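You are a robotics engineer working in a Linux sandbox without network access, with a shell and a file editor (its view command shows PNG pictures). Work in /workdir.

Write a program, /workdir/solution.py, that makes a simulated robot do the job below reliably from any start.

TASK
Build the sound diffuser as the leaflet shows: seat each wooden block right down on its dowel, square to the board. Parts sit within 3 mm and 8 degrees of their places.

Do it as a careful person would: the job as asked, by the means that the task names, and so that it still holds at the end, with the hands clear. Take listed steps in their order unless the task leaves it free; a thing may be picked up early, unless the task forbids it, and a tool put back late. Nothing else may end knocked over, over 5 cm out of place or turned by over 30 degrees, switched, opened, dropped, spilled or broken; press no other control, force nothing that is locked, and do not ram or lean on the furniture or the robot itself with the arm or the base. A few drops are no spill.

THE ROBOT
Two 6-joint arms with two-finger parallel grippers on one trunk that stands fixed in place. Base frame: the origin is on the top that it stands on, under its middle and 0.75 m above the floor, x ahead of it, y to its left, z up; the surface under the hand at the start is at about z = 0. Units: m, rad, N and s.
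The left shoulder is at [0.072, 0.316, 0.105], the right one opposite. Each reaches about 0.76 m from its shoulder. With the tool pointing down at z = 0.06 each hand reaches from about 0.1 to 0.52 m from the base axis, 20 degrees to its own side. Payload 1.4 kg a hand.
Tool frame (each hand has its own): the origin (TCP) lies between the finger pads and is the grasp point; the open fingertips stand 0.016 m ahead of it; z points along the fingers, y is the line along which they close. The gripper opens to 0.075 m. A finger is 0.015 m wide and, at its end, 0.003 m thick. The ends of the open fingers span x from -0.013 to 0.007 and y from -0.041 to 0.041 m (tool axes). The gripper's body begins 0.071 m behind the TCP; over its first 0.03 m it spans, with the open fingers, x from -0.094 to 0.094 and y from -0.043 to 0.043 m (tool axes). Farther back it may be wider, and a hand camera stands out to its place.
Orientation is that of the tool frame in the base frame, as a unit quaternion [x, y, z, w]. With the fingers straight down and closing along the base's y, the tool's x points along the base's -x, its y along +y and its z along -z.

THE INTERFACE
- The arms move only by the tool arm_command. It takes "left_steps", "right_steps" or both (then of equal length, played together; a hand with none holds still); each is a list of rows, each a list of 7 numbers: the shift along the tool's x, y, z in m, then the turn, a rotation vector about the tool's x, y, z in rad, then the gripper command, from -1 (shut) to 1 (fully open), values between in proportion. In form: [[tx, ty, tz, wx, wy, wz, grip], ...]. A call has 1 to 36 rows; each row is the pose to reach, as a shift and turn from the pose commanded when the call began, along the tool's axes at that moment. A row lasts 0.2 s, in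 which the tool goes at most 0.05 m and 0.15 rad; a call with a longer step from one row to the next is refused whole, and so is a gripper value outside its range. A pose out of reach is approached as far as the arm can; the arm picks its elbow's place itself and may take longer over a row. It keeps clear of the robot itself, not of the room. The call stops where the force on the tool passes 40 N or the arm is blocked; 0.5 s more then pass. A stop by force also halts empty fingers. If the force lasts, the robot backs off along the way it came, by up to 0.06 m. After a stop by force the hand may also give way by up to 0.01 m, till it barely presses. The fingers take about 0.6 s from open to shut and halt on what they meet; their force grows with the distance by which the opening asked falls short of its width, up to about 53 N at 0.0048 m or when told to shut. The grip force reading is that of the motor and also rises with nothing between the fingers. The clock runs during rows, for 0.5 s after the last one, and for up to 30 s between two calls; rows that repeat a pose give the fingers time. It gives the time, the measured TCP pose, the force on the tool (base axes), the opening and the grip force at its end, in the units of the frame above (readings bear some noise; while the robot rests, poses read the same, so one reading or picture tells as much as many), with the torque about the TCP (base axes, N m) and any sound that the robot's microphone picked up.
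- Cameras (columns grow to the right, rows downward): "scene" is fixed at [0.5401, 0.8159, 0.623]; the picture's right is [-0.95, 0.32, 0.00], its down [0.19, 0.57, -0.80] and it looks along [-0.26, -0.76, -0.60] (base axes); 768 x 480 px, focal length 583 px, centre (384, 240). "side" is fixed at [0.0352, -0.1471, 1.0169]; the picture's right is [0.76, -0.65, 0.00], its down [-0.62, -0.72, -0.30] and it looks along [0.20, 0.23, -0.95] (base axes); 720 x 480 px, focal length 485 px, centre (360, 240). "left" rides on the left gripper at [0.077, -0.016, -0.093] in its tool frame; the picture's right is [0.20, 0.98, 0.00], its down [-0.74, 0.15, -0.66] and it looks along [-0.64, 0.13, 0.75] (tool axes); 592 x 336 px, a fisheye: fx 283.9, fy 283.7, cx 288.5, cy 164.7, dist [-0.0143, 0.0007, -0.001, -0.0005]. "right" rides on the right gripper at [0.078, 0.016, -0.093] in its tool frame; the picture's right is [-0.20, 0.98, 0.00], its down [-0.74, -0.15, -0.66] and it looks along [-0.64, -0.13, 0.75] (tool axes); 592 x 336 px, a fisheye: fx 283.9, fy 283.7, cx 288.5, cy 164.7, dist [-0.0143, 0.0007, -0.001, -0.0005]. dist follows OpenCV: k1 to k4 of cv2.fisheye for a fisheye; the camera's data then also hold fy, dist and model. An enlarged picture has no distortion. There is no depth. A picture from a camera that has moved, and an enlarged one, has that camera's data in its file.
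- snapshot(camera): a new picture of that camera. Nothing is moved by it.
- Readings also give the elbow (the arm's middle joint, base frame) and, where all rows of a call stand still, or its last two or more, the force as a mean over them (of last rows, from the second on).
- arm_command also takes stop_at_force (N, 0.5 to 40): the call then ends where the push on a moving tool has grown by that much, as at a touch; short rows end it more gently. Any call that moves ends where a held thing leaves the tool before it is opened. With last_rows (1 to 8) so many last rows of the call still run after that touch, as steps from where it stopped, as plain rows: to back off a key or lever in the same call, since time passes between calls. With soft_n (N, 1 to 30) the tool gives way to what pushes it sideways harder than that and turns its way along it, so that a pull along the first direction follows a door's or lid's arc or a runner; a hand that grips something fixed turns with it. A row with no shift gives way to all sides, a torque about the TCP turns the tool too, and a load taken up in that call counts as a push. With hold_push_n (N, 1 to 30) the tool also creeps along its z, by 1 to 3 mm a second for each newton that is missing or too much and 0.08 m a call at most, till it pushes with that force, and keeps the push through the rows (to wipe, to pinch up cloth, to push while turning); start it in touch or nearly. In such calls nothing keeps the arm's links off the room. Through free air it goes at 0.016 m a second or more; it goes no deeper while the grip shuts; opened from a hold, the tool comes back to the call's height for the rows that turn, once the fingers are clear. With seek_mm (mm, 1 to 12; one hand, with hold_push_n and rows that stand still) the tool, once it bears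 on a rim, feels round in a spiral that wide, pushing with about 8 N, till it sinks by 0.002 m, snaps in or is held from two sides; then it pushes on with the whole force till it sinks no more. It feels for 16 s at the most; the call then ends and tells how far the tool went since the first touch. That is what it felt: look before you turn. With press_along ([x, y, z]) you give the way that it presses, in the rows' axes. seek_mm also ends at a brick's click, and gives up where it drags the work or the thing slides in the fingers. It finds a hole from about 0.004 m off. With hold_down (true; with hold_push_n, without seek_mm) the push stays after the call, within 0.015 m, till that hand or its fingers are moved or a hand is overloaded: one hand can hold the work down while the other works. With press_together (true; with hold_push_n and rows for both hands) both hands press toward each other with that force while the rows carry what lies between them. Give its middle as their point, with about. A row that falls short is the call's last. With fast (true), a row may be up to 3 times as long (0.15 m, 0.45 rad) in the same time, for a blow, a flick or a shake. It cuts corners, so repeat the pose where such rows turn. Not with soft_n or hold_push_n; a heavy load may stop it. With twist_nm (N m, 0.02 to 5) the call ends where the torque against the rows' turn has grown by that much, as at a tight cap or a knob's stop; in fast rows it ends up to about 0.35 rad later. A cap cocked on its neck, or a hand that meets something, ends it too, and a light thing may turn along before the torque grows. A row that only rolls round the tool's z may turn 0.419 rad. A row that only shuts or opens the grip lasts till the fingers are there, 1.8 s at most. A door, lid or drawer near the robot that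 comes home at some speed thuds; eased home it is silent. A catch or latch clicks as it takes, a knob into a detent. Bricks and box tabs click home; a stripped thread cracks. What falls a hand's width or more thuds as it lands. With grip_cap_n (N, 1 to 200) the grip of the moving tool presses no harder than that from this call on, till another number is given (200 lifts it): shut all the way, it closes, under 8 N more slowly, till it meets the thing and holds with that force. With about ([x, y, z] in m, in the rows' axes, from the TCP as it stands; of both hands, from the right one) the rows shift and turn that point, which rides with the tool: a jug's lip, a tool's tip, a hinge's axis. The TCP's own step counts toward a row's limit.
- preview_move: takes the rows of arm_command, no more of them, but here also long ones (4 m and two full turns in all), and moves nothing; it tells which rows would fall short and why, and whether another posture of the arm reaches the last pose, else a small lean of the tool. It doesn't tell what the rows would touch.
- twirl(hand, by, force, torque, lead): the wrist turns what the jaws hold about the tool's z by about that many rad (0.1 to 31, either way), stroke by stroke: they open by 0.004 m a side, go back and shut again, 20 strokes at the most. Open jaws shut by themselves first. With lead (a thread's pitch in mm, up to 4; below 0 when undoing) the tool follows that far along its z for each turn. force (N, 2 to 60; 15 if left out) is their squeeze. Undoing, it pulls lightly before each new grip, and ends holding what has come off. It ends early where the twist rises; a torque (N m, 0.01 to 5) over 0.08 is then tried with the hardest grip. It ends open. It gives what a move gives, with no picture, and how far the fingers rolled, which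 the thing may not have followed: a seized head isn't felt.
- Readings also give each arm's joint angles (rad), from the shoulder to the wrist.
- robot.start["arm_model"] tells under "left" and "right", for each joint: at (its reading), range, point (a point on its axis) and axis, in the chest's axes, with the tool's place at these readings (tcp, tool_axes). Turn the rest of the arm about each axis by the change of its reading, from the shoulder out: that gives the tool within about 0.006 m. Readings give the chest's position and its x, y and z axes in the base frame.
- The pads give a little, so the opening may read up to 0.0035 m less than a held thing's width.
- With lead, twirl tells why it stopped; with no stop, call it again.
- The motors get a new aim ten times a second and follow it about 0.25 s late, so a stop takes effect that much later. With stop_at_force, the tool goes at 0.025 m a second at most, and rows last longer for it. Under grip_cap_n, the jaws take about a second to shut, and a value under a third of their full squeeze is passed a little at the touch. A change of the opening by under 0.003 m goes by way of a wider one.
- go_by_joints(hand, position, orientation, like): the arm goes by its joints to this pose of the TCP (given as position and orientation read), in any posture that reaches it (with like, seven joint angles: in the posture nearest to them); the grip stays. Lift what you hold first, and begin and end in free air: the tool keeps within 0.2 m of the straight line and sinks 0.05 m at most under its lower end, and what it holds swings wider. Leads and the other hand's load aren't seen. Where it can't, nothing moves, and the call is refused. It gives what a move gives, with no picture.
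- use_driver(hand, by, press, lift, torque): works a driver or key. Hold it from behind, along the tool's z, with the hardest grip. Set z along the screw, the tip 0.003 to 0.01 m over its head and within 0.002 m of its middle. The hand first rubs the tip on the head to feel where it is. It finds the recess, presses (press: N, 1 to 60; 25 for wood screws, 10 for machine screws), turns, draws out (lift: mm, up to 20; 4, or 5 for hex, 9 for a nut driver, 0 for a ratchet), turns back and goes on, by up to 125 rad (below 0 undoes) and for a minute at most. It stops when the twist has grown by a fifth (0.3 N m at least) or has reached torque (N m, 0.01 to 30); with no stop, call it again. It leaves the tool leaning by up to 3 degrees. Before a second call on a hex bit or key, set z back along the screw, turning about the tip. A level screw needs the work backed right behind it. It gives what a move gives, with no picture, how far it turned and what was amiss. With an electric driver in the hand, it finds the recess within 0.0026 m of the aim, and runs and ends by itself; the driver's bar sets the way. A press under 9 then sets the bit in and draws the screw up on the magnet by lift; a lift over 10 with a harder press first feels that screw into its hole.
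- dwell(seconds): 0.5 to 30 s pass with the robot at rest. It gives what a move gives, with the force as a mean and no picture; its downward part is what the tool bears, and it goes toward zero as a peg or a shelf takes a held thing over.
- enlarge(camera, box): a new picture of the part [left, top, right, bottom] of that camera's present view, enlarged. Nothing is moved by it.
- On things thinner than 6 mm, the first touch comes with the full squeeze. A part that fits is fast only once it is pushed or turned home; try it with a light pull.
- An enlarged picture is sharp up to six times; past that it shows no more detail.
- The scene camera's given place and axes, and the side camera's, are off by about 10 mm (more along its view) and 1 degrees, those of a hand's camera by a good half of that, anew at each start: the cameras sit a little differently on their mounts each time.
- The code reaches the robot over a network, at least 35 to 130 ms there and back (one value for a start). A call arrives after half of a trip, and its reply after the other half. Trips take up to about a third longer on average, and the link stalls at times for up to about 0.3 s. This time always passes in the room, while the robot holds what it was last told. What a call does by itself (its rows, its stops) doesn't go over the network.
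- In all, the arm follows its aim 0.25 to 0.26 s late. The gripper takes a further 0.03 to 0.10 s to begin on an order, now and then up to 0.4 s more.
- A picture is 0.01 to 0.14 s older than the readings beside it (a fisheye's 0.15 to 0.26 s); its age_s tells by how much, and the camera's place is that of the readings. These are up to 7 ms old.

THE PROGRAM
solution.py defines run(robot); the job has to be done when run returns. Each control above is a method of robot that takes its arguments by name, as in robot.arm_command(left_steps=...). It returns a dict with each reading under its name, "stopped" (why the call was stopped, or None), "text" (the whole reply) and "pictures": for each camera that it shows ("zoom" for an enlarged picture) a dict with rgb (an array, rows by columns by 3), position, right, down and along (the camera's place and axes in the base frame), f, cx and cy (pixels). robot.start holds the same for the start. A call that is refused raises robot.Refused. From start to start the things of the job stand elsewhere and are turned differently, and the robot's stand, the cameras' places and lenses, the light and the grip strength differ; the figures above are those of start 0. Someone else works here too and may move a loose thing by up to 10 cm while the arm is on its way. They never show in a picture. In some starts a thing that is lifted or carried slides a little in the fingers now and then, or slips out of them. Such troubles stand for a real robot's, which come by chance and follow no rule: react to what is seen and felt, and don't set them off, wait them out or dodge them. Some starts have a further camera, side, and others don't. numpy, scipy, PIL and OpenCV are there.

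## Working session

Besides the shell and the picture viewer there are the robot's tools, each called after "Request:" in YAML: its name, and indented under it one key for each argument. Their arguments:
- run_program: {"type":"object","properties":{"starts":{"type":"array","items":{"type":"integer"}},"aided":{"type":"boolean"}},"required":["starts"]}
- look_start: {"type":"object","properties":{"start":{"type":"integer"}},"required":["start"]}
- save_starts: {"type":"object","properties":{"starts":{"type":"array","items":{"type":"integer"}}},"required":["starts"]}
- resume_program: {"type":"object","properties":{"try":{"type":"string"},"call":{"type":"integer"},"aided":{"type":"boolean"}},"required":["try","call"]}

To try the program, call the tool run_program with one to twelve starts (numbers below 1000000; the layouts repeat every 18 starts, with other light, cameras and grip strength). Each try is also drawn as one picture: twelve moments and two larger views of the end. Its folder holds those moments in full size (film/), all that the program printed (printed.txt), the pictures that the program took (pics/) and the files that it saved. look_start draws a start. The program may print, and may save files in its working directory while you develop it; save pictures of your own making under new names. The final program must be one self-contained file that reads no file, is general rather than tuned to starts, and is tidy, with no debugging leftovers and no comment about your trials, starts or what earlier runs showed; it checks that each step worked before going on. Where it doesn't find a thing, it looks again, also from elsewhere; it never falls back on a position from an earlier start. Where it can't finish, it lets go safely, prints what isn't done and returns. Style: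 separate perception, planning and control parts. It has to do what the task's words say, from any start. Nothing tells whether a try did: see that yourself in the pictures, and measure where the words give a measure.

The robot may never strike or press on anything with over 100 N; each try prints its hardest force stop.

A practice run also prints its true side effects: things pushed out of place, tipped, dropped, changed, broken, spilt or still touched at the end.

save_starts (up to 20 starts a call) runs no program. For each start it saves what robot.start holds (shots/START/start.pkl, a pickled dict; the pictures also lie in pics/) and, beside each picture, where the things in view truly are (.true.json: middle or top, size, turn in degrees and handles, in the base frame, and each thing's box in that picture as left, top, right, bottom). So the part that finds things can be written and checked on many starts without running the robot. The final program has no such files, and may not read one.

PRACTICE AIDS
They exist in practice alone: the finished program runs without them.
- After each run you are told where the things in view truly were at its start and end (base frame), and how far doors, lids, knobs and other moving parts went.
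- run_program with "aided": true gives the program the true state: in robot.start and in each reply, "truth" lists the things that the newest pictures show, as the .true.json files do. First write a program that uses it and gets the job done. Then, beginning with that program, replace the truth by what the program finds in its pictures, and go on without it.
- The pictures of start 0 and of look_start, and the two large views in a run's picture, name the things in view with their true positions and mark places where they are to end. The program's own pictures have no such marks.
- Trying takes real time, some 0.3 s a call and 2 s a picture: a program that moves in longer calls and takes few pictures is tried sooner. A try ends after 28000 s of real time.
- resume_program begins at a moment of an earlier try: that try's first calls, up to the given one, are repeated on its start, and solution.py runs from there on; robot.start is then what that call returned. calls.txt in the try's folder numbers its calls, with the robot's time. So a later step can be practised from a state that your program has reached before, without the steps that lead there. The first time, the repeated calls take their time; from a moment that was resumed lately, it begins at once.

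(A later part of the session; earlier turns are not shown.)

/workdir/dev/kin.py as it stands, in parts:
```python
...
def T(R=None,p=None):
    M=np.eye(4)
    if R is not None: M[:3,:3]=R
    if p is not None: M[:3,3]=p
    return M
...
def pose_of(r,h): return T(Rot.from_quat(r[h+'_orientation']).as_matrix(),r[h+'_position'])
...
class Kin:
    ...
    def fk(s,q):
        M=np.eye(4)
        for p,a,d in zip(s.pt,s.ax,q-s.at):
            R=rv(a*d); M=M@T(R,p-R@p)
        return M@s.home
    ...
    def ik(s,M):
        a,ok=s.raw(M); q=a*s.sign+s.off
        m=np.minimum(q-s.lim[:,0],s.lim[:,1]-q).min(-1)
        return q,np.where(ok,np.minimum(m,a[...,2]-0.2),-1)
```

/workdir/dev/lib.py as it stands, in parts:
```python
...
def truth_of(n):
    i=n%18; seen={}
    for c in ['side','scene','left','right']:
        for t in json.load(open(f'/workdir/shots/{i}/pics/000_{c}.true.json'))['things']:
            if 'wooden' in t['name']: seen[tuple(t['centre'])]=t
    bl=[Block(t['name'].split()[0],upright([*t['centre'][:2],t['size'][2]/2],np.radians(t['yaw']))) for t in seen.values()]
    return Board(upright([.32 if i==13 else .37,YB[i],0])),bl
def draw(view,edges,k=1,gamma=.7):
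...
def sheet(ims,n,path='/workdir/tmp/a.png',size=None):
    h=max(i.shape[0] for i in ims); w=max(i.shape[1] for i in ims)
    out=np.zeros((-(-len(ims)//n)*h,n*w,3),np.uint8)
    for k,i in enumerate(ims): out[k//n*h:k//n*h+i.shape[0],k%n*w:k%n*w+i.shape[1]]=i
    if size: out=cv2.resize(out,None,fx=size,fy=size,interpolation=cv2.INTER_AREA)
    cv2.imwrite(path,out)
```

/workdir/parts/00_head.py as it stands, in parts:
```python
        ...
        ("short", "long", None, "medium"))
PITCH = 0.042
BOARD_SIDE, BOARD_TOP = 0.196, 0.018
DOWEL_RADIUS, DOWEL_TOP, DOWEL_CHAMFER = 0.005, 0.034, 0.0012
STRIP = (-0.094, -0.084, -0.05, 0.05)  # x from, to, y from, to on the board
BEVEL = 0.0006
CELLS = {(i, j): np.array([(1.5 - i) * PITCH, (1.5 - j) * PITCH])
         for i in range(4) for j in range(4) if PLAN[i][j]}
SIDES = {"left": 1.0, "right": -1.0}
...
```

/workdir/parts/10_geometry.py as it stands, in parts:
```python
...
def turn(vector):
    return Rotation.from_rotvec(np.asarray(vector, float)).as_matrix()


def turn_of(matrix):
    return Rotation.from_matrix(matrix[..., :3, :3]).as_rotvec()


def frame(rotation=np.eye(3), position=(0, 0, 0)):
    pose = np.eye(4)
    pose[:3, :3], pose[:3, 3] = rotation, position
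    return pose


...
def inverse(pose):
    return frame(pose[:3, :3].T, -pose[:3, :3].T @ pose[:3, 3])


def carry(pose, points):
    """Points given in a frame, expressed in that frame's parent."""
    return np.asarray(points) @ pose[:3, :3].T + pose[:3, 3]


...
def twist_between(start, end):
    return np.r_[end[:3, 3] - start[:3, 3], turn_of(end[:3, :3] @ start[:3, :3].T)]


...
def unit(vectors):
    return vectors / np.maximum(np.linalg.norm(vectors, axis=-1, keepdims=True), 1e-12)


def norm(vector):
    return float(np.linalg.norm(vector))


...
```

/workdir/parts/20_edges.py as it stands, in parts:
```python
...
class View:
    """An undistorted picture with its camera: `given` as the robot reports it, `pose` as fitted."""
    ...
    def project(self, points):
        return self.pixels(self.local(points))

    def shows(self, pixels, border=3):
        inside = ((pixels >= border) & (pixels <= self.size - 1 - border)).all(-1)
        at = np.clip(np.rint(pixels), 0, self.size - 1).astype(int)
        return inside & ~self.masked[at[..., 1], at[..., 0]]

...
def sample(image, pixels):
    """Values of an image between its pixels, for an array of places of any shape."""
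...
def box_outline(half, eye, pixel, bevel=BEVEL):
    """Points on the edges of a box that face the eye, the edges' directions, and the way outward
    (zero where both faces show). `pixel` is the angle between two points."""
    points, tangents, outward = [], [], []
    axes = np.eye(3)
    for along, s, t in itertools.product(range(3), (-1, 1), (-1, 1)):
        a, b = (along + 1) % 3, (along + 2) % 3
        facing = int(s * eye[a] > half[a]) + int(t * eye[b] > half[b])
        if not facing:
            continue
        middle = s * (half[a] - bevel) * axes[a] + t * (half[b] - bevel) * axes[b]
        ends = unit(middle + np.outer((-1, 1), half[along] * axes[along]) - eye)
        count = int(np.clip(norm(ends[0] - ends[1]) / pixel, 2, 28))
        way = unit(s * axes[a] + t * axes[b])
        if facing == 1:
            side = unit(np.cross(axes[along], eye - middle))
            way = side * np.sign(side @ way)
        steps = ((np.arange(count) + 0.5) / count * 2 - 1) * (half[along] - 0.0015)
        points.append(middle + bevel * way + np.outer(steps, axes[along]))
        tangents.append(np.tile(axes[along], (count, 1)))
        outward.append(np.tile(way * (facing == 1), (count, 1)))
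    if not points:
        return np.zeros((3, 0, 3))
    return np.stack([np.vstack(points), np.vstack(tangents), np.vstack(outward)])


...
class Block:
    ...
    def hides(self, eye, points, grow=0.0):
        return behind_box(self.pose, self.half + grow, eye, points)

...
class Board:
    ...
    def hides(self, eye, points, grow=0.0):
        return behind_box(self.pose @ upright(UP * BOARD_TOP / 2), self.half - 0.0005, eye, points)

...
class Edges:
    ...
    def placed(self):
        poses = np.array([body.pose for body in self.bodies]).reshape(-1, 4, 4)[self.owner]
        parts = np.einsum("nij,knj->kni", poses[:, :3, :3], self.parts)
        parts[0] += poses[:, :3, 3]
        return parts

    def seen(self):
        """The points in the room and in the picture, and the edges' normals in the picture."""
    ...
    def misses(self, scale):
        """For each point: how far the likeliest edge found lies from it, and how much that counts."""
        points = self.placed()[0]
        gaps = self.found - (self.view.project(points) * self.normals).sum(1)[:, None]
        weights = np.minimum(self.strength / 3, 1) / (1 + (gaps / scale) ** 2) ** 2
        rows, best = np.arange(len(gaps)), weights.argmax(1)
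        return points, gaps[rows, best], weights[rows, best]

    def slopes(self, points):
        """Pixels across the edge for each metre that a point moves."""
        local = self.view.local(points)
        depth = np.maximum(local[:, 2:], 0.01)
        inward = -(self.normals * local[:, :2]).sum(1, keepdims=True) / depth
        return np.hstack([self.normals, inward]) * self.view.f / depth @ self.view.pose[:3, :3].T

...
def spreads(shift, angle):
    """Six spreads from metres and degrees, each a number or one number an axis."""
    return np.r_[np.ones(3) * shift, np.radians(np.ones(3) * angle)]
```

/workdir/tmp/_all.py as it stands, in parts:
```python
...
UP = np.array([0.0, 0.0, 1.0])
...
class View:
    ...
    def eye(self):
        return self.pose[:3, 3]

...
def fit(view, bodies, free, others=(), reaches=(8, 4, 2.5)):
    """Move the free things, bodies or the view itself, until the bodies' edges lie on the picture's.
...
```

View /workdir/tmp/a.png

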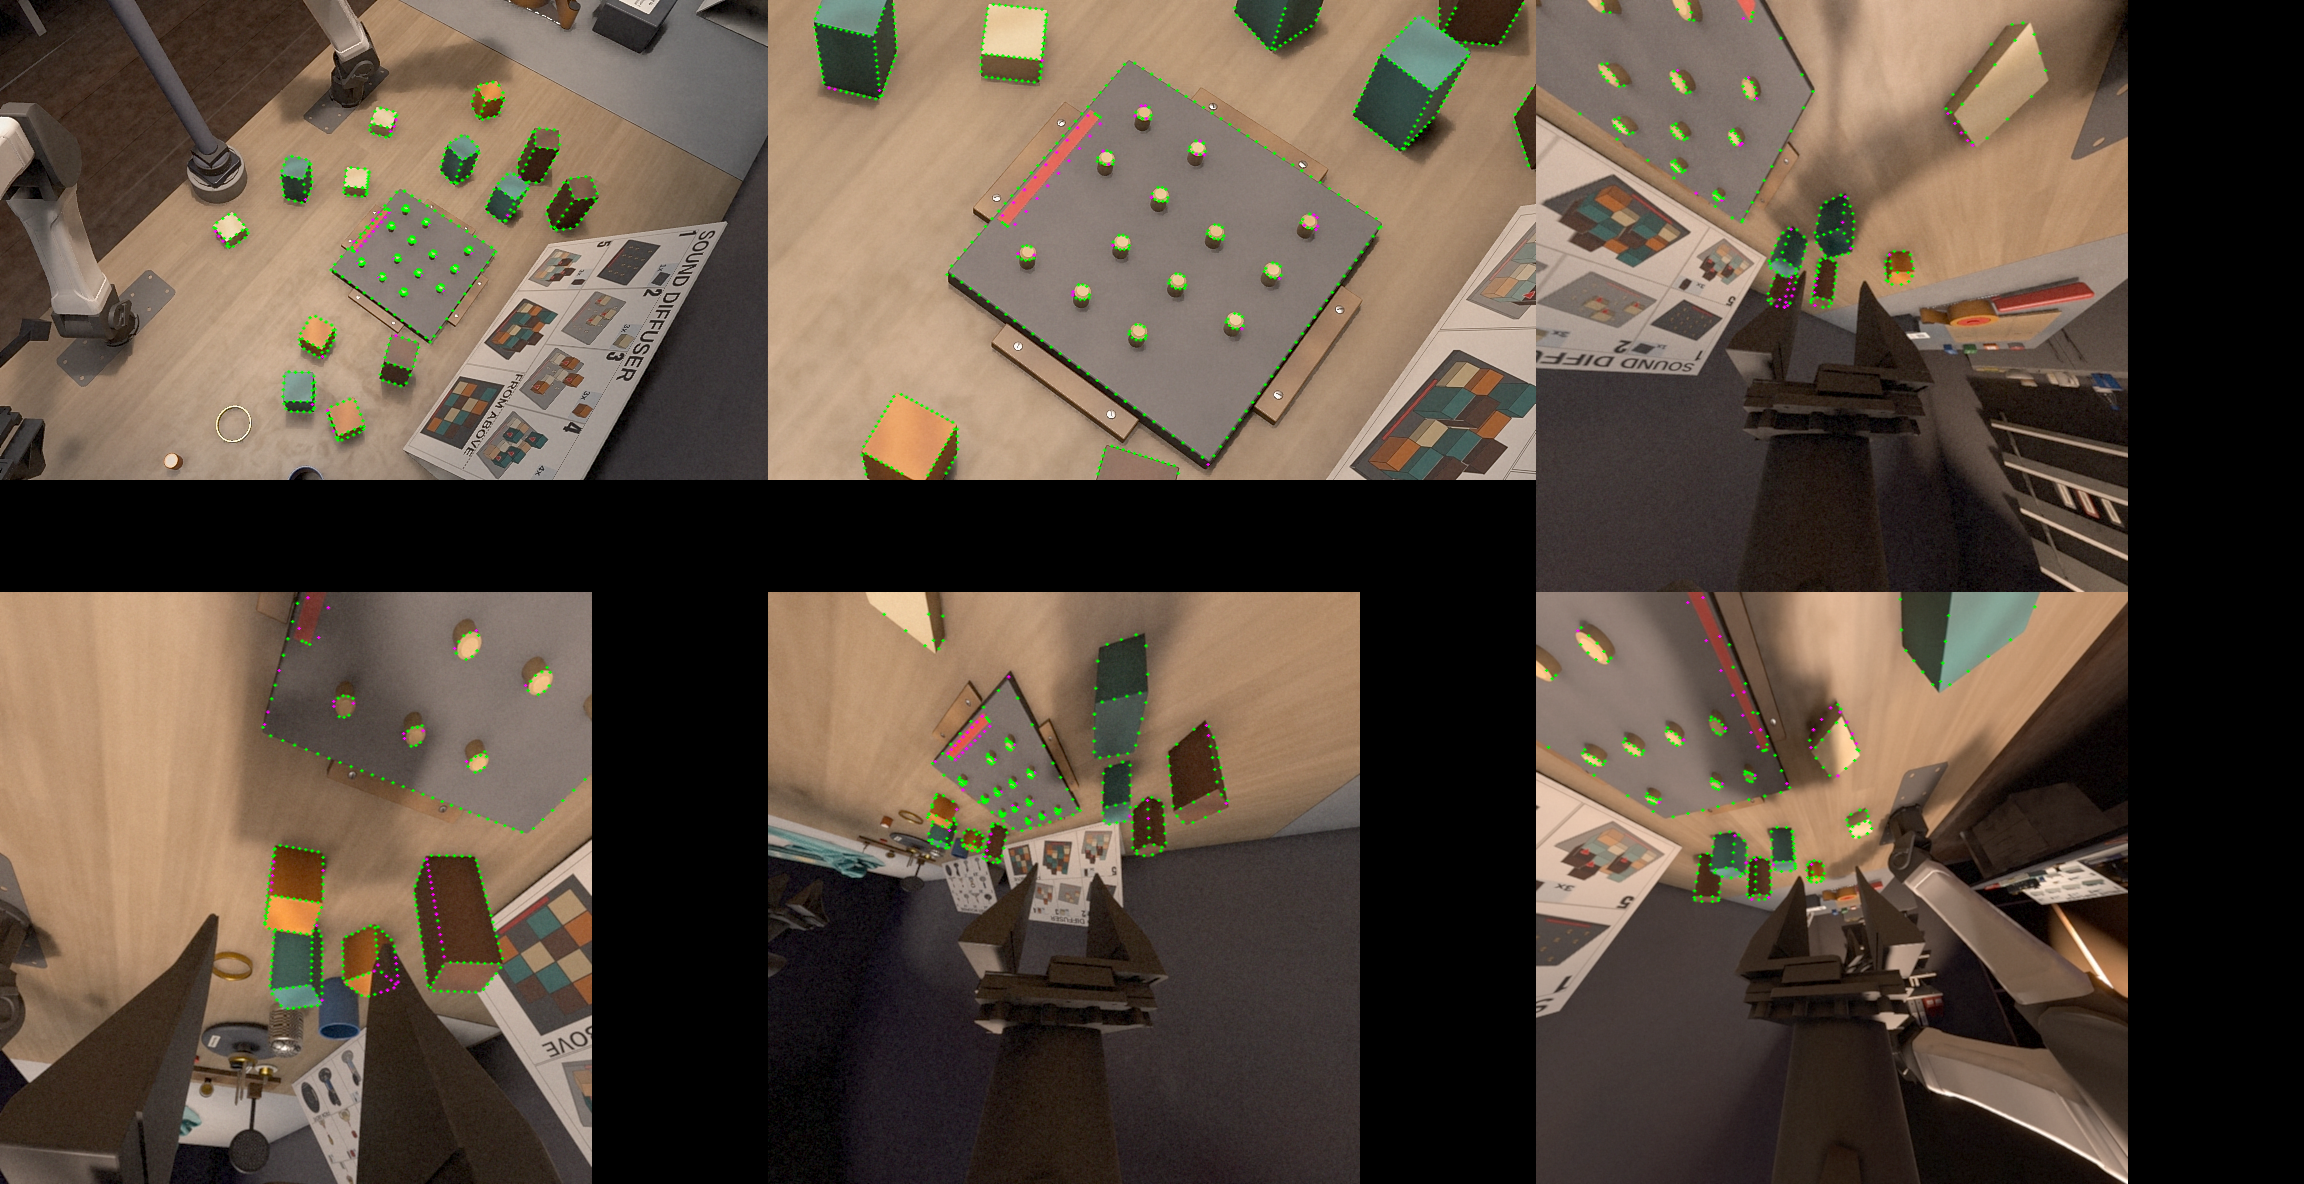

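```bash
cd /workdir; sed -i 's/^STRIP = (-0.094, -0.084, -0.05, 0.05)/STRIP = (-0.0955, -0.0855, -0.05, 0.05)/' parts/00_head.py; cat > tmp/geo.py <<'E'
import sys; sys.path.insert(0,'dev')
from lib import *
B=pickle.load(open('tmp/boot.pkl','rb'))
names='pitch drad dtop dfar dnear side btop sx0 sx1 sy sil silpx crease_z brightpx'.split()
H=0;b=0
for n in B:
    s,log=pickle.load(open(f'runs/006_start{n}/log.pkl','rb'))
    board,blocks=truth_of(n)
    for l,(pose,sup) in zip(log,B[n]):
        v=View(l['pic']); v.pose=pose
        e=fit(v,[board]+blocks,{v:spreads(.02,3),**{k:spreads([.001,.001,1e-5],[1e-3,1e-3,1]) for k in blocks}},reaches=(4,2.5,))
        P,g,w=e.misses(1.); S=e.slopes(P); L=e.parts[0]; O=e.placed()[2]; px=e.seen()[1]
        bd=e.owner==0; dw=bd&(L[:,2]>.021); st=bd&~dw&(abs(L[:,:2]).max(1)<.0968); sl=bd&~dw&~st
        c=np.c_[(np.floor(L[:,:2]/.042)+.5),0*L[:,0]]; rad=unit((L-c*.042)*[1,1,0]); sil=np.linalg.norm(O,axis=1)>.5
        vert=abs(e.parts[1][:,2])>.9
        d=lambda m,x:(S*x).sum(1)*m
        lum=(sample(v.smooth,px+2*e.normals)-sample(v.smooth,px-2*e.normals)).sum(1)/(sample(v.smooth,px).sum(1)+10)
        Jp=np.c_[d(dw,c),d(dw&vert,rad),d(dw,UP),d(dw&~vert&sil,rad),0*d(dw&~sil,rad),d(sl,unit(L*(abs(L)>.0968))),d(sl|st,UP),d(st&(O[:,0]<-.5),[1,0,0]),d(st&(O[:,0]>.5),[1,0,0]),d(st,O*[0,1,0]),d(~bd,O),(~bd&sil)*1e3,d(~bd&~sil&~vert,UP),np.tanh(lum*2)*1e3]
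        Jc=[np.c_[S,np.cross(P-v.eye,S)]]; pr=[1/spreads(.02,3)**2]
        for k,bl in enumerate(blocks):
            Jc.append(np.c_[S[:,:2],np.cross(P-bl.pose[:3,3],S)[:,2]]*(e.owner==k+1)[:,None]); pr.append(1/np.array([.001,.001,.02])**2)
        Jc=np.hstack(Jc); A=(Jc.T*w)@Jc+np.diag(np.concatenate(pr))*.25; C=(Jc.T*w)@Jp
        H=H+(Jp.T*w)@Jp-C.T@np.linalg.solve(A,C); b=b+(Jp.T*w)@g-C.T@np.linalg.solve(A,(Jc.T*w)@g)
H=H+np.eye(len(b))
for nm,x,sd in zip(names,np.linalg.solve(H,b),np.sqrt(np.diag(np.linalg.inv(H)))): print(nm,round(x*1000,3) ,round(sd*500,3))
E
python3 tmp/geo.py
cat > tmp/err.py <<'E'
import sys; sys.path.insert(0,'dev')
from lib import *
import kin
B=pickle.load(open('tmp/boot.pkl','rb'))
for n in B:
    s,log=pickle.load(open(f'runs/006_start{n}/log.pkl','rb'))
    for h in SIDES:
        K=kin.Kin(s['arm_model'][h],np.array(s['chest position']))
        E=[];J=[];Q=[];EC=[]
        for l,(pose,sup) in zip(log,B[n]):
            if l['cam']!=h or l['tag']!='wide': continue
            v=View(l['pic']); M=kin.pose_of(l['read'],h); q=K.ik(M)[0]
            Mt=pose@inverse(v.given)@M
            e=twist_between(M,Mt); E.append(e); Q.append(q)
            Jq=np.array([twist_between(K.fk(q),K.fk(q+d))/1e-4 for d in np.eye(6)*1e-4]).T
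            R=M[:3,:3]; Jm=np.block([[R,0*R],[0*R,R]])
            J.append(np.c_[Jq,Jm,np.eye(6)])
        E=np.array(E);J=np.array(J); u=np.r_[[1000]*3,[57.3]*3]
        print(n,h,'mean',(E.mean(0)*u).round(1),'sd',(E.std(0)*u).round(1))
        W=1/spreads(.001,.3); A=(J*W[:,None]).reshape(-1,18); y=(E*W).ravel()
        pr=1/np.r_[[.04]*6,spreads(.005,.7),spreads(.003,.3)]
        x=np.linalg.solve(A.T@A+np.diag(pr**2),A.T@y)
        print('    q',np.degrees(x[:6]).round(1),'mount',(x[6:12]*u).round(1),'base',(x[12:]*u).round(1),'res',((E-J@x).std(0)*u).round(2))
E
python3 tmp/err.py
```

```text
pitch -0.251 0.007
drad -0.239 0.006
dtop -0.167 0.028
dfar -0.151 0.011
dnear 0.0 500.0
side 0.145 0.014
btop -0.26 0.029
sx0 0.08 0.019
sx1 -0.945 0.032
sy 0.26 0.02
sil 0.015 0.008
silpx -0.072 0.007
crease_z -0.576 0.014
brightpx 0.025 0.004
2 left mean [ -6.7 -12.7   6.8  -1.4  -2.8   0.9] sd [3.9 3.2 0.9 0.7 0.4 0.2]
    q [ 0.5  0.3  0.2 -3.   1.3  0.9] mount [-1.9 -5.1 -4.   0.2  0.  -0. ] base [-11.   -0.8   1.8   0.   -0.7   0.2] res [0.56 0.62 0.91 0.19 0.09 0.16]
2 right mean [ 0.4 13.3 -3.2  0.6 -2.9  3.7] sd [2.4 2.5 2.1 0.8 0.9 0.2]
    q [-0.2 -0.1  0.3 -2.8 -0.8 -3.7] mount [-2.3  1.3  4.9  0.1  0.4 -0.4] base [-9.4  3.2 -1.7 -0.2 -0.4  0.1] res [0.93 0.75 0.77 0.11 0.18 0.22]
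21 left mean [-1.4 -7.6  2.1 -0.3 -1.2 -0.9] sd [2.6 2.9 1.3 0.4 0.3 0.2]
    q [ 0.2  0.3 -0.2 -1.3  0.  -0.6] mount [-4.7 -1.7 -0.1  0.5  0.6  0.1] base [-7.9 -0.7 -0.7  0.1 -0.8  0.1] res [0.77 0.66 0.81 0.22 0.12 0.18]
21 right mean [-9.4 -1.3 -0.4  1.1  2.1 -2.3] sd [0.9 2.8 1.5 0.6 0.3 0.4]
    q [-0.8  0.4  0.  -0.4 -2.2  2.4] mount [ 0.6  4.1 -3.2  0.2  0.3  0.2] base [-3.9 -3.9 -1.1  0.  -0.5 -0.1] res [0.68 0.4  1.13 0.12 0.09 0.13]
40 left mean [ 4.   0.1 -5.   0.9 -0.8  1.5] sd [1.7 2.5 0.8 0.4 0.5 0.2]
    q [ 0.3  0.2  0.1 -0.1  1.5  1.1] mount [-1.4  4.   3.1  0.1  0.1 -0.2] base [-1.1 -2.8 -1.2  0.1 -0.6  0.1] res [0.46 0.44 0.63 0.19 0.14 0.2 ]
40 right mean [  2.2 -15.2  -8.7  -3.    4.1  -1.7] sd [2.3 2.5 2.7 0.9 0.5 0.3]
    q [-0.7  1.  -0.1  3.4 -1.4  1.6] mount [ 1.   0.6 -2.4 -0.   0.5  0.1] base [10.9 -4.7 -1.2 -0.  -0.3 -0.1] res [0.78 0.6  0.63 0.19 0.08 0.16]
59 left mean [-2.   2.6 -3.2  0.9  0.4 -0.1] sd [0.5 1.1 0.9 0.4 0.3 0.1]
    q [ 0.   0.3 -0.3  0.9 -0.1 -0.1] mount [ 1.5 -1.   0.9 -0.2  0.4  0. ] base [ 1.   2.1 -1.1  0.2 -0.5  0. ] res [0.33 0.35 0.46 0.08 0.11 0.15]
59 right mean [-2.1 -9.8 -0.9 -2.6 -0.4 -0.9] sd [2.2 2.3 1.8 0.3 0.5 0.2]
    q [ 0.4  0.1 -0.   1.3  1.9  0.6] mount [ 4.6  2.7 -5.5 -0.1  0.7  0. ] base [ 3.1  0.4 -1.3 -0.  -0.3 -0. ] res [0.54 0.35 0.47 0.1  0.07 0.13]
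78 left mean [-6.2  4.4  4.4 -0.6  1.3  1.7] sd [1.7 4.6 1.7 0.5 0.8 0.3]
    q [ 0.1  0.3 -0.3  0.9 -0.2  2.2] mount [ 3.3 -2.2 -8.8  0.5  0.  -0.2] base [ 2.8  3.3 -0.8  0.1 -0.3 -0. ] res [0.42 0.42 0.39 0.08 0.11 0.14]
78 right mean [-11.4  -2.    4.8   0.1  -2.   -0.9] sd [3.2 4.6 1.5 0.2 0.2 0.2]
    q [ 0.4  0.4 -0.2 -1.3  0.9  0.6] mount [ 7.7  6.9 -8.3  0.6  0.3 -0.1] base [-5.9  0.   0.9  0.1 -0.5 -0.2] res [0.78 0.5  0.9  0.17 0.09 0.14]
105 left mean [-16.    1.5   1.6  -2.7   0.3   0.5] sd [6.3 5.1 2.  0.5 0.6 0.4]
    q [-0.1  0.7 -0.7 -2.  -1.5  1.2] mount [12.6  0.6 -8.1  0.6  0.1 -0.1] base [-10.6   3.2  -0.9   0.1  -0.6   0.1] res [0.69 0.52 1.02 0.1  0.09 0.12]
105 right mean [-0.1  2.7 -4.4  1.4 -1.1 -1.5] sd [1.4 3.1 1.3 0.5 0.5 0.2]
    q [-0.2  0.4 -0.2 -1.7 -0.7  1.4] mount [ 0.1 -2.5  4.4 -0.2  0.2  0.2] base [-8.8 -1.1 -0.7 -0.2 -0.6 -0.2] res [0.37 0.59 0.42 0.18 0.14 0.14]
```

```bash
cd /workdir; python3 - <<'E'
import re
p='parts/00_head.py'; s=open(p).read()
s=s.replace('PITCH = 0.042','PITCH = 0.04175').replace('0.005, 0.034, 0.0012','0.0048, 0.034, 0.0012').replace('(-0.0955, -0.0855, -0.05, 0.05)','(-0.0954, -0.0864, -0.0502, 0.0502)')
open(p,'w').write(s)
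p='parts/20_edges.py'; s=open(p).read()
s=s.replace('''            way = side * np.sign(side @ way)
''','''            way = side * np.sign(side @ way)
        elif way[2] > 0.5:
            middle = middle - bevel * UP  # a bevel is lit like the top beside it
''')
open(p,'w').write(s)
E
python3 tmp/geo.py | tr '\n' ';'; cat > tmp/col.py <<'E'
import sys; sys.path.insert(0,'dev')
from lib import *
B=pickle.load(open('tmp/boot.pkl','rb'))
rng=np.random.default_rng(0)
D={}
def add(k,v,pts,bodies,skip=None):
    px=v.project(pts); ok=v.shows(px)
    for b in bodies:
        if b is not skip: ok&=~b.hides(v.eye,pts,.003)
    if ok.any(): return k,np.log(sample(v.smooth,px[ok])+4)
for n in B:
    s,log=pickle.load(open(f'runs/006_start{n}/log.pkl','rb'))
    board,blocks=truth_of(n); bodies=[board]+blocks; per={}
    for l,(pose,sup) in zip(log,B[n]):
        v=View(l['pic']); v.pose=pose; R=[]
        if l['cam'] in SIDES: v.masked[int(v.centre[1]-.05*v.f):]=True
        elif sup[1]<.85: continue
        R.append(add('table',v,np.c_[rng.uniform(.1,.48,300),board.pose[1,3]+rng.uniform(-.3,.35,300),np.zeros(300)],bodies))
        P=np.c_[rng.uniform(-.08,.09,(100,2)),np.full(100,.018)]
        R.append(add('board',v,carry(board.pose,P),bodies,board))
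        R.append(add('strip',v,carry(board.pose,np.c_[np.full(20,-.091),rng.uniform(-.045,.045,20),np.full(20,.018)]),bodies,board))
        R.append(add('dowel',v,carry(board.pose,[[*c,.034] for c in CELLS.values()]),bodies,board))
        for b in blocks:
            if norm(b.pose[:3,3]-v.eye)/v.f>.002: continue
            eye=carry(inverse(b.pose),v.eye)
            for a,sg in ((2,1),(0,1),(0,-1),(1,1),(1,-1)):
                if sg*eye[a]-b.half[a]<.2*norm(eye): continue
                P=rng.uniform(-.75,.75,(12,3))*b.half; P[:,a]=sg*b.half[a]
                R.append(add(b.kind+('_top' if a==2 else '_side'),v,carry(b.pose,P),bodies,b))
        R=[r for r in R if r]
        per.setdefault(l['cam'],[]).append(R)
    for c,RR in per.items():
        t=[np.median(x,0) for R in RR for k,x in R if k=='table']
        ref=np.median(np.vstack([x for R in RR for k,x in R if k=='table']),0)
        print(n,c,np.exp(ref).round(),np.std(t,0).round(2))
        for R in RR:
            for k,x in R: D.setdefault(k,[]).append(x-ref)
im=np.full((2*500,1800,3),255,np.uint8)
cols=dict(table=(0,0,0),board=(128,128,128),strip=(0,0,255),dowel=(255,0,255),short=(0,200,200),medium=(0,128,255),long=(200,128,0),longest=(0,50,120))
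for k,x in D.items():
    x=np.vstack(x); f=np.c_[x.mean(1),x[:,0]-x[:,1],x[:,1]-x[:,2]]
    print(f'{k:13s}',len(x),'med',np.median(f,0).round(2),'p5',np.percentile(f,5,0).round(2),'p95',np.percentile(f,95,0).round(2))
    D[k]=f
    for r in f[rng.integers(len(f),size=1500)]:
        c=cols[k.split('_')[0]]
        cv2.circle(im,(int(500+r[1]*330),int(600-r[2]*450)),1,c,-1)
        cv2.circle(im,(int(1400+r[1]*330),int(250-r[0]*280)),1,c,-1)
cv2.imwrite('tmp/a.png',im); pickle.dump(D,open('tmp/col.pkl','wb'))
ims=[]
for n in B:
    s,log=pickle.load(open(f'runs/006_start{n}/log.pkl','rb'))
    for h in SIDES:
        ms=[l for l in log if l['cam']==h and l['tag']=='mid']
        a=np.max([l['pic']['rgb'] for l in ms],0)[290:480,130:470,::-1]
        ims.append(cv2.resize((255*(a/255)**.5).astype(np.uint8),None,fx=1.7,fy=1.7,interpolation=cv2.INTER_CUBIC))
print(ms[0]['pic']['f'],ms[0]['pic']['cx'],ms[0]['pic']['cy'])
sheet(ims[:6],3,'tmp/b.png')
E
python3 tmp/col.py
```

```text
pitch -0.085 0.007;drad -0.095 0.006;dtop -0.197 0.028;dfar 0.14 0.01;dnear 0.0 500.0;side 0.03 0.014;btop 0.034 0.028;sx0 0.085 0.018;sx1 -0.306 0.018;sy 0.122 0.018;sil 0.015 0.008;silpx -0.064 0.007;crease_z -0.038 0.014;brightpx 0.021 0.003;2 side [171. 139. 107.] [0.01 0.   0.01]
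2 left [168. 133.  99.] [0.05 0.06 0.06]
2 right [168. 130.  97.] [0.05 0.06 0.06]
21 scene [160. 123.  90.] [0.   0.01 0.  ]
21 side [200. 156. 121.] [0.01 0.01 0.01]
21 left [153. 110.  77.] [0.05 0.06 0.05]
21 right [164. 115.  78.] [0.05 0.06 0.05]
40 side [164. 131.  99.] [0.03 0.04 0.04]
40 left [142. 107.  76.] [0.06 0.06 0.06]
40 right [143. 108.  75.] [0.05 0.05 0.05]
59 side [159. 122.  90.] [0. 0. 0.]
59 left [160. 123.  87.] [0.06 0.06 0.06]
59 right [160. 113.  76.] [0.04 0.05 0.05]
78 scene [175. 140. 102.] [0. 0. 0.]
78 side [200. 167. 134.] [0.01 0.02 0.04]
78 left [170. 132.  96.] [0.07 0.07 0.07]
78 right [169. 132.  97.] [0.06 0.06 0.06]
105 side [179. 141. 106.] [0.03 0.03 0.05]
105 left [169. 130.  94.] [0.05 0.06 0.06]
105 right [159. 121.  88.] [0.07 0.07 0.07]
table         25306 med [ 0. -0. -0.] p5 [-0.52 -0.05 -0.09] p95 [0.18 0.04 0.04]
board         23226 med [-0.25 -0.16 -0.26] p5 [-0.8  -0.18 -0.28] p95 [-0.04 -0.02  0.01]
strip         4399 med [-0.18  0.81 -0.15] p5 [-0.79  0.59 -0.21] p95 [-0.03  1.01 -0.1 ]
dowel         2993 med [ 0.35 -0.04  0.03] p5 [-0.18 -0.13 -0.11] p95 [0.49 0.03 0.15]
short_top     1353 med [ 0.47 -0.09 -0.03] p5 [ 0.03 -0.2  -0.09] p95 [ 0.6  -0.05  0.03]
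short_side    1338 med [-0.7   0.07  0.14] p5 [-1.24  0.01  0.03] p95 [-0.37  0.13  0.31]
medium_top    1266 med [-0.08  0.32  0.5 ] p5 [-0.38  0.21  0.17] p95 [0.12 0.39 0.67]
medium_side   1612 med [-1.17  0.47  0.75] p5 [-1.67  0.4   0.43] p95 [-0.87  0.56  0.99]
long_top      2664 med [-0.17 -0.65 -0.25] p5 [-0.83 -0.78 -0.27] p95 [ 0.03 -0.44 -0.18]
long_side     3321 med [-1.25 -0.55 -0.15] p5 [-1.64 -0.75 -0.24] p95 [-0.87 -0.32 -0.01]
longest_top   963 med [-0.51  0.14 -0.04] p5 [-0.7   0.05 -0.1 ] p95 [-0.34  0.2   0.02]
longest_side  1667 med [-1.52  0.27  0.14] p5 [-1.95  0.19  0.03] p95 [-1.3   0.35  0.26]
399.0 292.2 395.7
```

View /workdir/tmp/a.png

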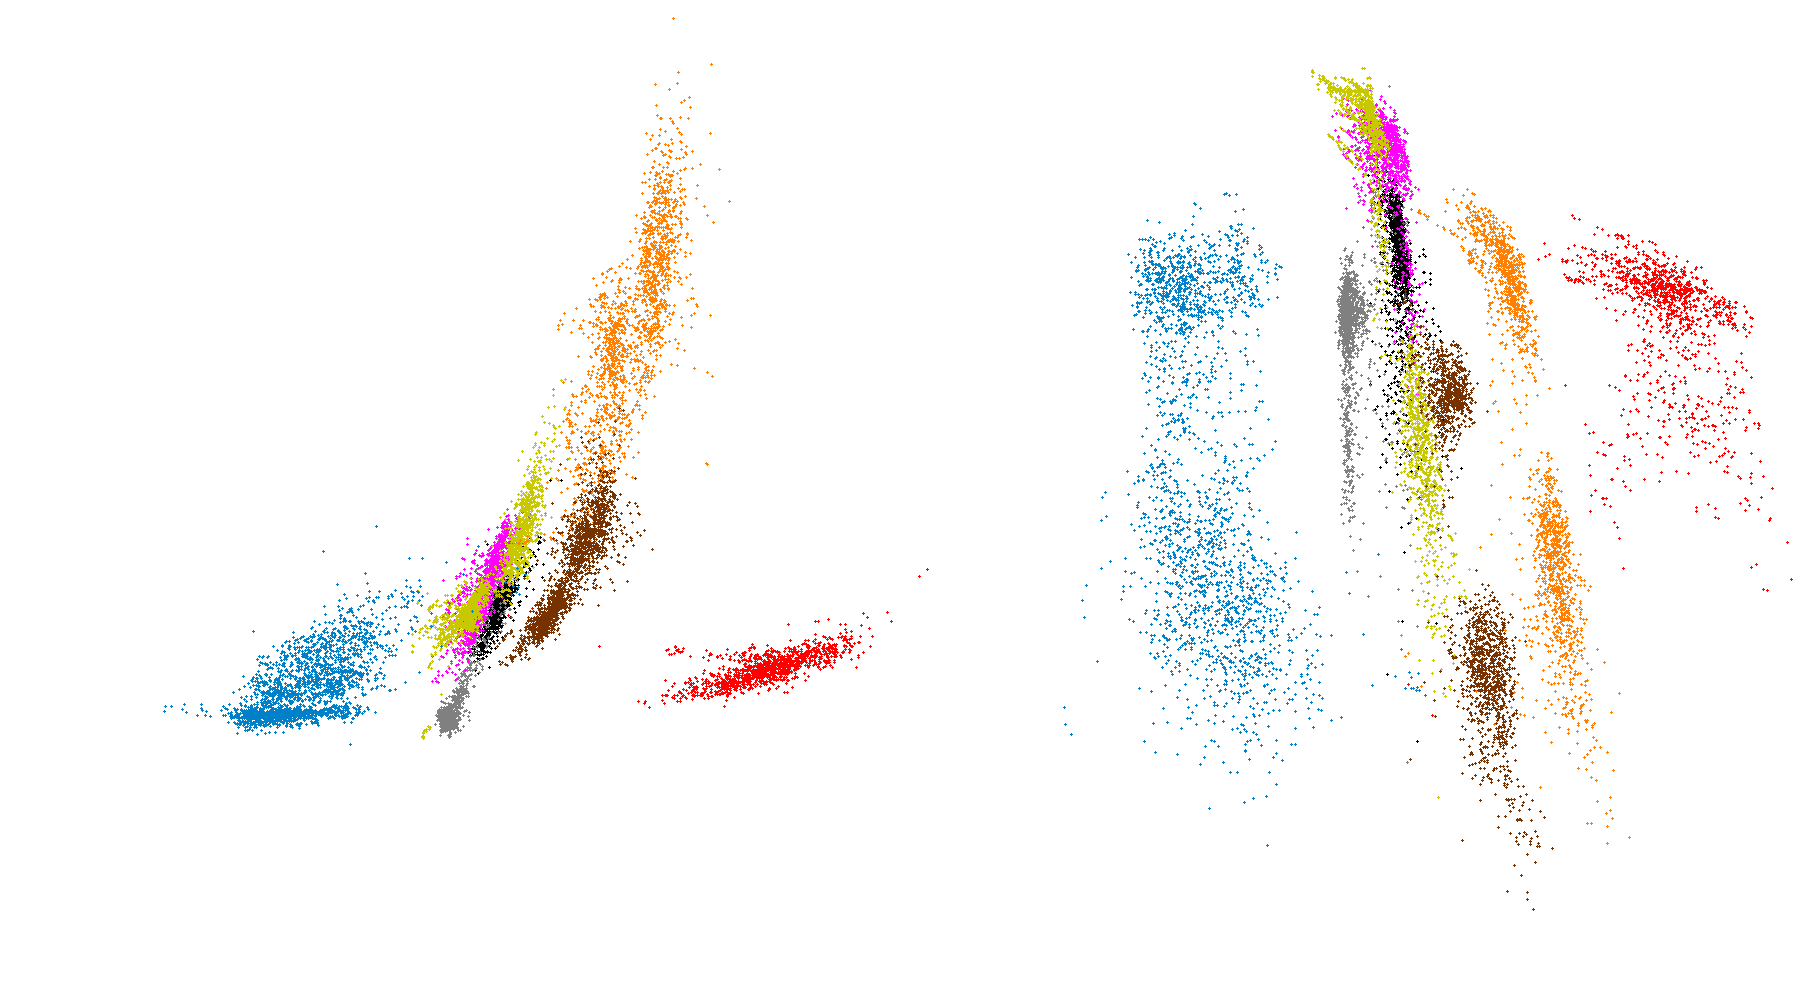

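View /workdir/tmp/b.png

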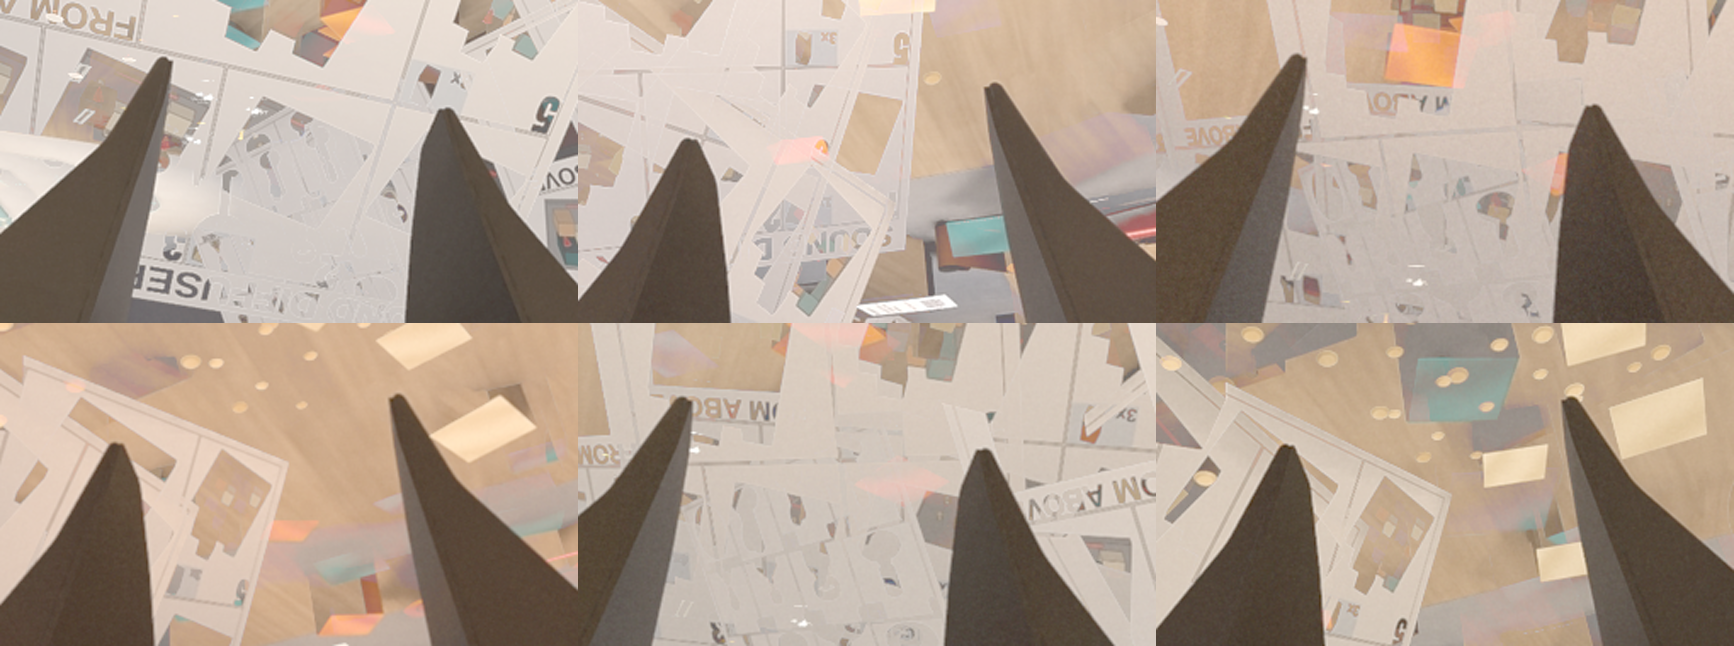

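```bash
cd /workdir; sed -i 's/^PITCH = 0.04175/PITCH = 0.0416/; s/0.0048, 0.034, 0.0012/0.0047, 0.0338, 0.0012/; s/(-0.0954, -0.0864, -0.0502, 0.0502)/(-0.0953, -0.0868, -0.0503, 0.0503)/' parts/00_head.py; python3 tmp/geo.py | tr '\n' ';'; echo
cat > tmp/fin.py <<'E'
import sys; sys.path.insert(0,'dev')
from lib import *
import kin
# x, y beyond the half opening, z
OUT=np.array([[.007,.003,.0145],[.007,.0075,-.012],[.007,.019,-.04]])
INN=np.array([[-.003,.0,.0135],[-.032,.002,-.02]])
class Fingers:
    def __init__(s,pose,w): s.pose=pose; s.w=w
    def outline(s,eye,pixel):
        P=[];Tn=[];O=[];s.B=[]
        for sg in (1,-1):
            segs=[(OUT[0],OUT[1],6,(0,1,0),0,1),(OUT[1],OUT[2],6,(0,1,0),1,2),(INN[0],INN[1],8,(0,-1,0),3,4),(np.array([.007,.0005,.016]),np.array([.007,.0025,.016]),3,(0,0,1),5,5)]
            for a,b,n,o,i,j in segs:
                for t in (np.arange(n)+.5)/n:
                    m=np.array([1,sg,1]); P.append((a+(b-a)*t+[0,s.w/2,0])*m); Tn.append(unit(b-a)*m); O.append(np.array(o)*m)
                    B=np.zeros(6); B[i]+=1-t; B[j]+=t; s.B.append(B*sg)
        s.B=np.array(s.B)
        return np.array([P,Tn,O])
    def hides(s,eye,p,g=0): return np.zeros(len(p),bool)
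V=[]
for n in (2,21,40,59,78,105):
    s,log=pickle.load(open(f'runs/006_start{n}/log.pkl','rb'))
    for h in SIDES:
        ms=[l for l in log if l['cam']==h and l['tag']=='mid']
        v=View({**ms[0]['pic'],'rgb':np.max([l['pic']['rgb'] for l in ms],0)})
        mounts=[inverse(kin.pose_of(l['read'],h))@View(l['pic']).given for l in log if l['cam']==h]
        if n==2: print(h,np.mean([m[:3,3] for m in mounts],0).round(5).tolist(),np.std([m[:3,3] for m in mounts],0)*1000,np.mean([turn_of(m) for m in mounts],0).round(4).tolist(), np.mean([m[:3,:3] for m in mounts],0).T.round(4).tolist())
        v.pose=frame(turn(np.mean([turn_of(m) for m in mounts],0)),np.mean([m[:3,3] for m in mounts],0))
        V.append((v,Fingers(np.eye(4),np.mean([l['read'][h+'_grip_width'] for l in ms]))))
for it in range(6):
    H=np.diag([1e4,1e4,1e4,1e9,1e4,1e12]);b=0;ims=[]
    for v,F in V:
        e=fit(v,[F],{F:spreads(.005,.01)},reaches=(30,15,8,4) if it==0 else (6,4))
        P,g,w=e.misses(2.5); S=e.slopes(P); Jp=F.B*S[:,1:2]; A=(S.T*w)@S+np.eye(3)/.004**2*.25; C=(S.T*w)@Jp
        H=H+(Jp.T*w)@Jp-C.T@np.linalg.solve(A,C); b=b+(Jp.T*w)@g-C.T@np.linalg.solve(A,(S.T*w)@g-F.pose[:3,3]/.004**2*.25)
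        ims.append(draw(v,e,2)[560:960,260:940])
    d=np.linalg.solve(H,b); OUT[:,1]+=d[:3]; INN[:,1]+=d[3:5]
    print(d*1000)
print(OUT*1000,INN*1000)
X=np.array([F.pose[:3,3] for v,F in V])*1000; print(X,X.mean(0),X.std(0))
sheet(ims[:6],3)
E
python3 tmp/fin.py
```

```text
pitch 0.013 0.006;drad -0.038 0.006;dtop -0.166 0.028;dfar 0.266 0.01;dnear 0.0 500.0;side 0.009 0.014;btop -0.004 0.028;sx0 0.056 0.018;sx1 0.032 0.016;sy 0.046 0.017;sil 0.008 0.008;silpx -0.065 0.007;crease_z -0.03 0.014;brightpx 0.016 0.003;
left [0.07804, -0.01631, -0.09453] [0.283 0.735 0.214] [-0.6, -0.4886, 1.3036] [[0.2029, 0.9792, 0.0002], [-0.738, 0.153, -0.6572], [-0.6435, 0.1332, 0.7537]]
right [0.07752, 0.01646, -0.09343] [0.19  0.184 0.188] [-0.5148, -0.6333, 1.6892] [[-0.2026, 0.9793, 0.0006], [-0.7383, -0.1523, -0.657], [-0.6433, -0.1336, 0.7539]]
[-0.126 -0.135 -0.238 -0.015 -0.861  0.   ]
[-0.037 -0.031 -0.064 -0.018 -0.225 -0.   ]
[ 0.031  0.015  0.01  -0.018 -0.038 -0.   ]
[-0.003  0.009  0.006 -0.017 -0.02  -0.   ]
[ 0.001  0.012  0.031 -0.017 -0.022 -0.   ]
[ 0.02   0.012  0.04  -0.017 -0.005 -0.   ]
[[  7.      2.886  14.5  ]
 [  7.      7.381 -12.   ]
 [  7.     18.786 -40.   ]] [[ -3.     -0.102  13.5  ]
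 [-32.      0.828 -20.   ]]
[[ 0.632  4.958  4.958]
 [ 0.971 -0.999 -5.579]
 [ 3.039  2.746  0.813]
 [-2.627 -4.102  4.69 ]
 [ 0.079 -3.161 -3.413]
 [-3.15  -0.668  4.374]
 [-2.816 -0.4    0.297]
 [-2.374 -1.09   2.302]
 [-4.013  0.95  10.283]
 [-8.37  -6.854  9.451]
 [-4.15  -0.697 -2.02 ]
 [-1.565  2.814 -4.826]] [-2.029 -0.542  1.777] [2.849 3.089 4.992]
```

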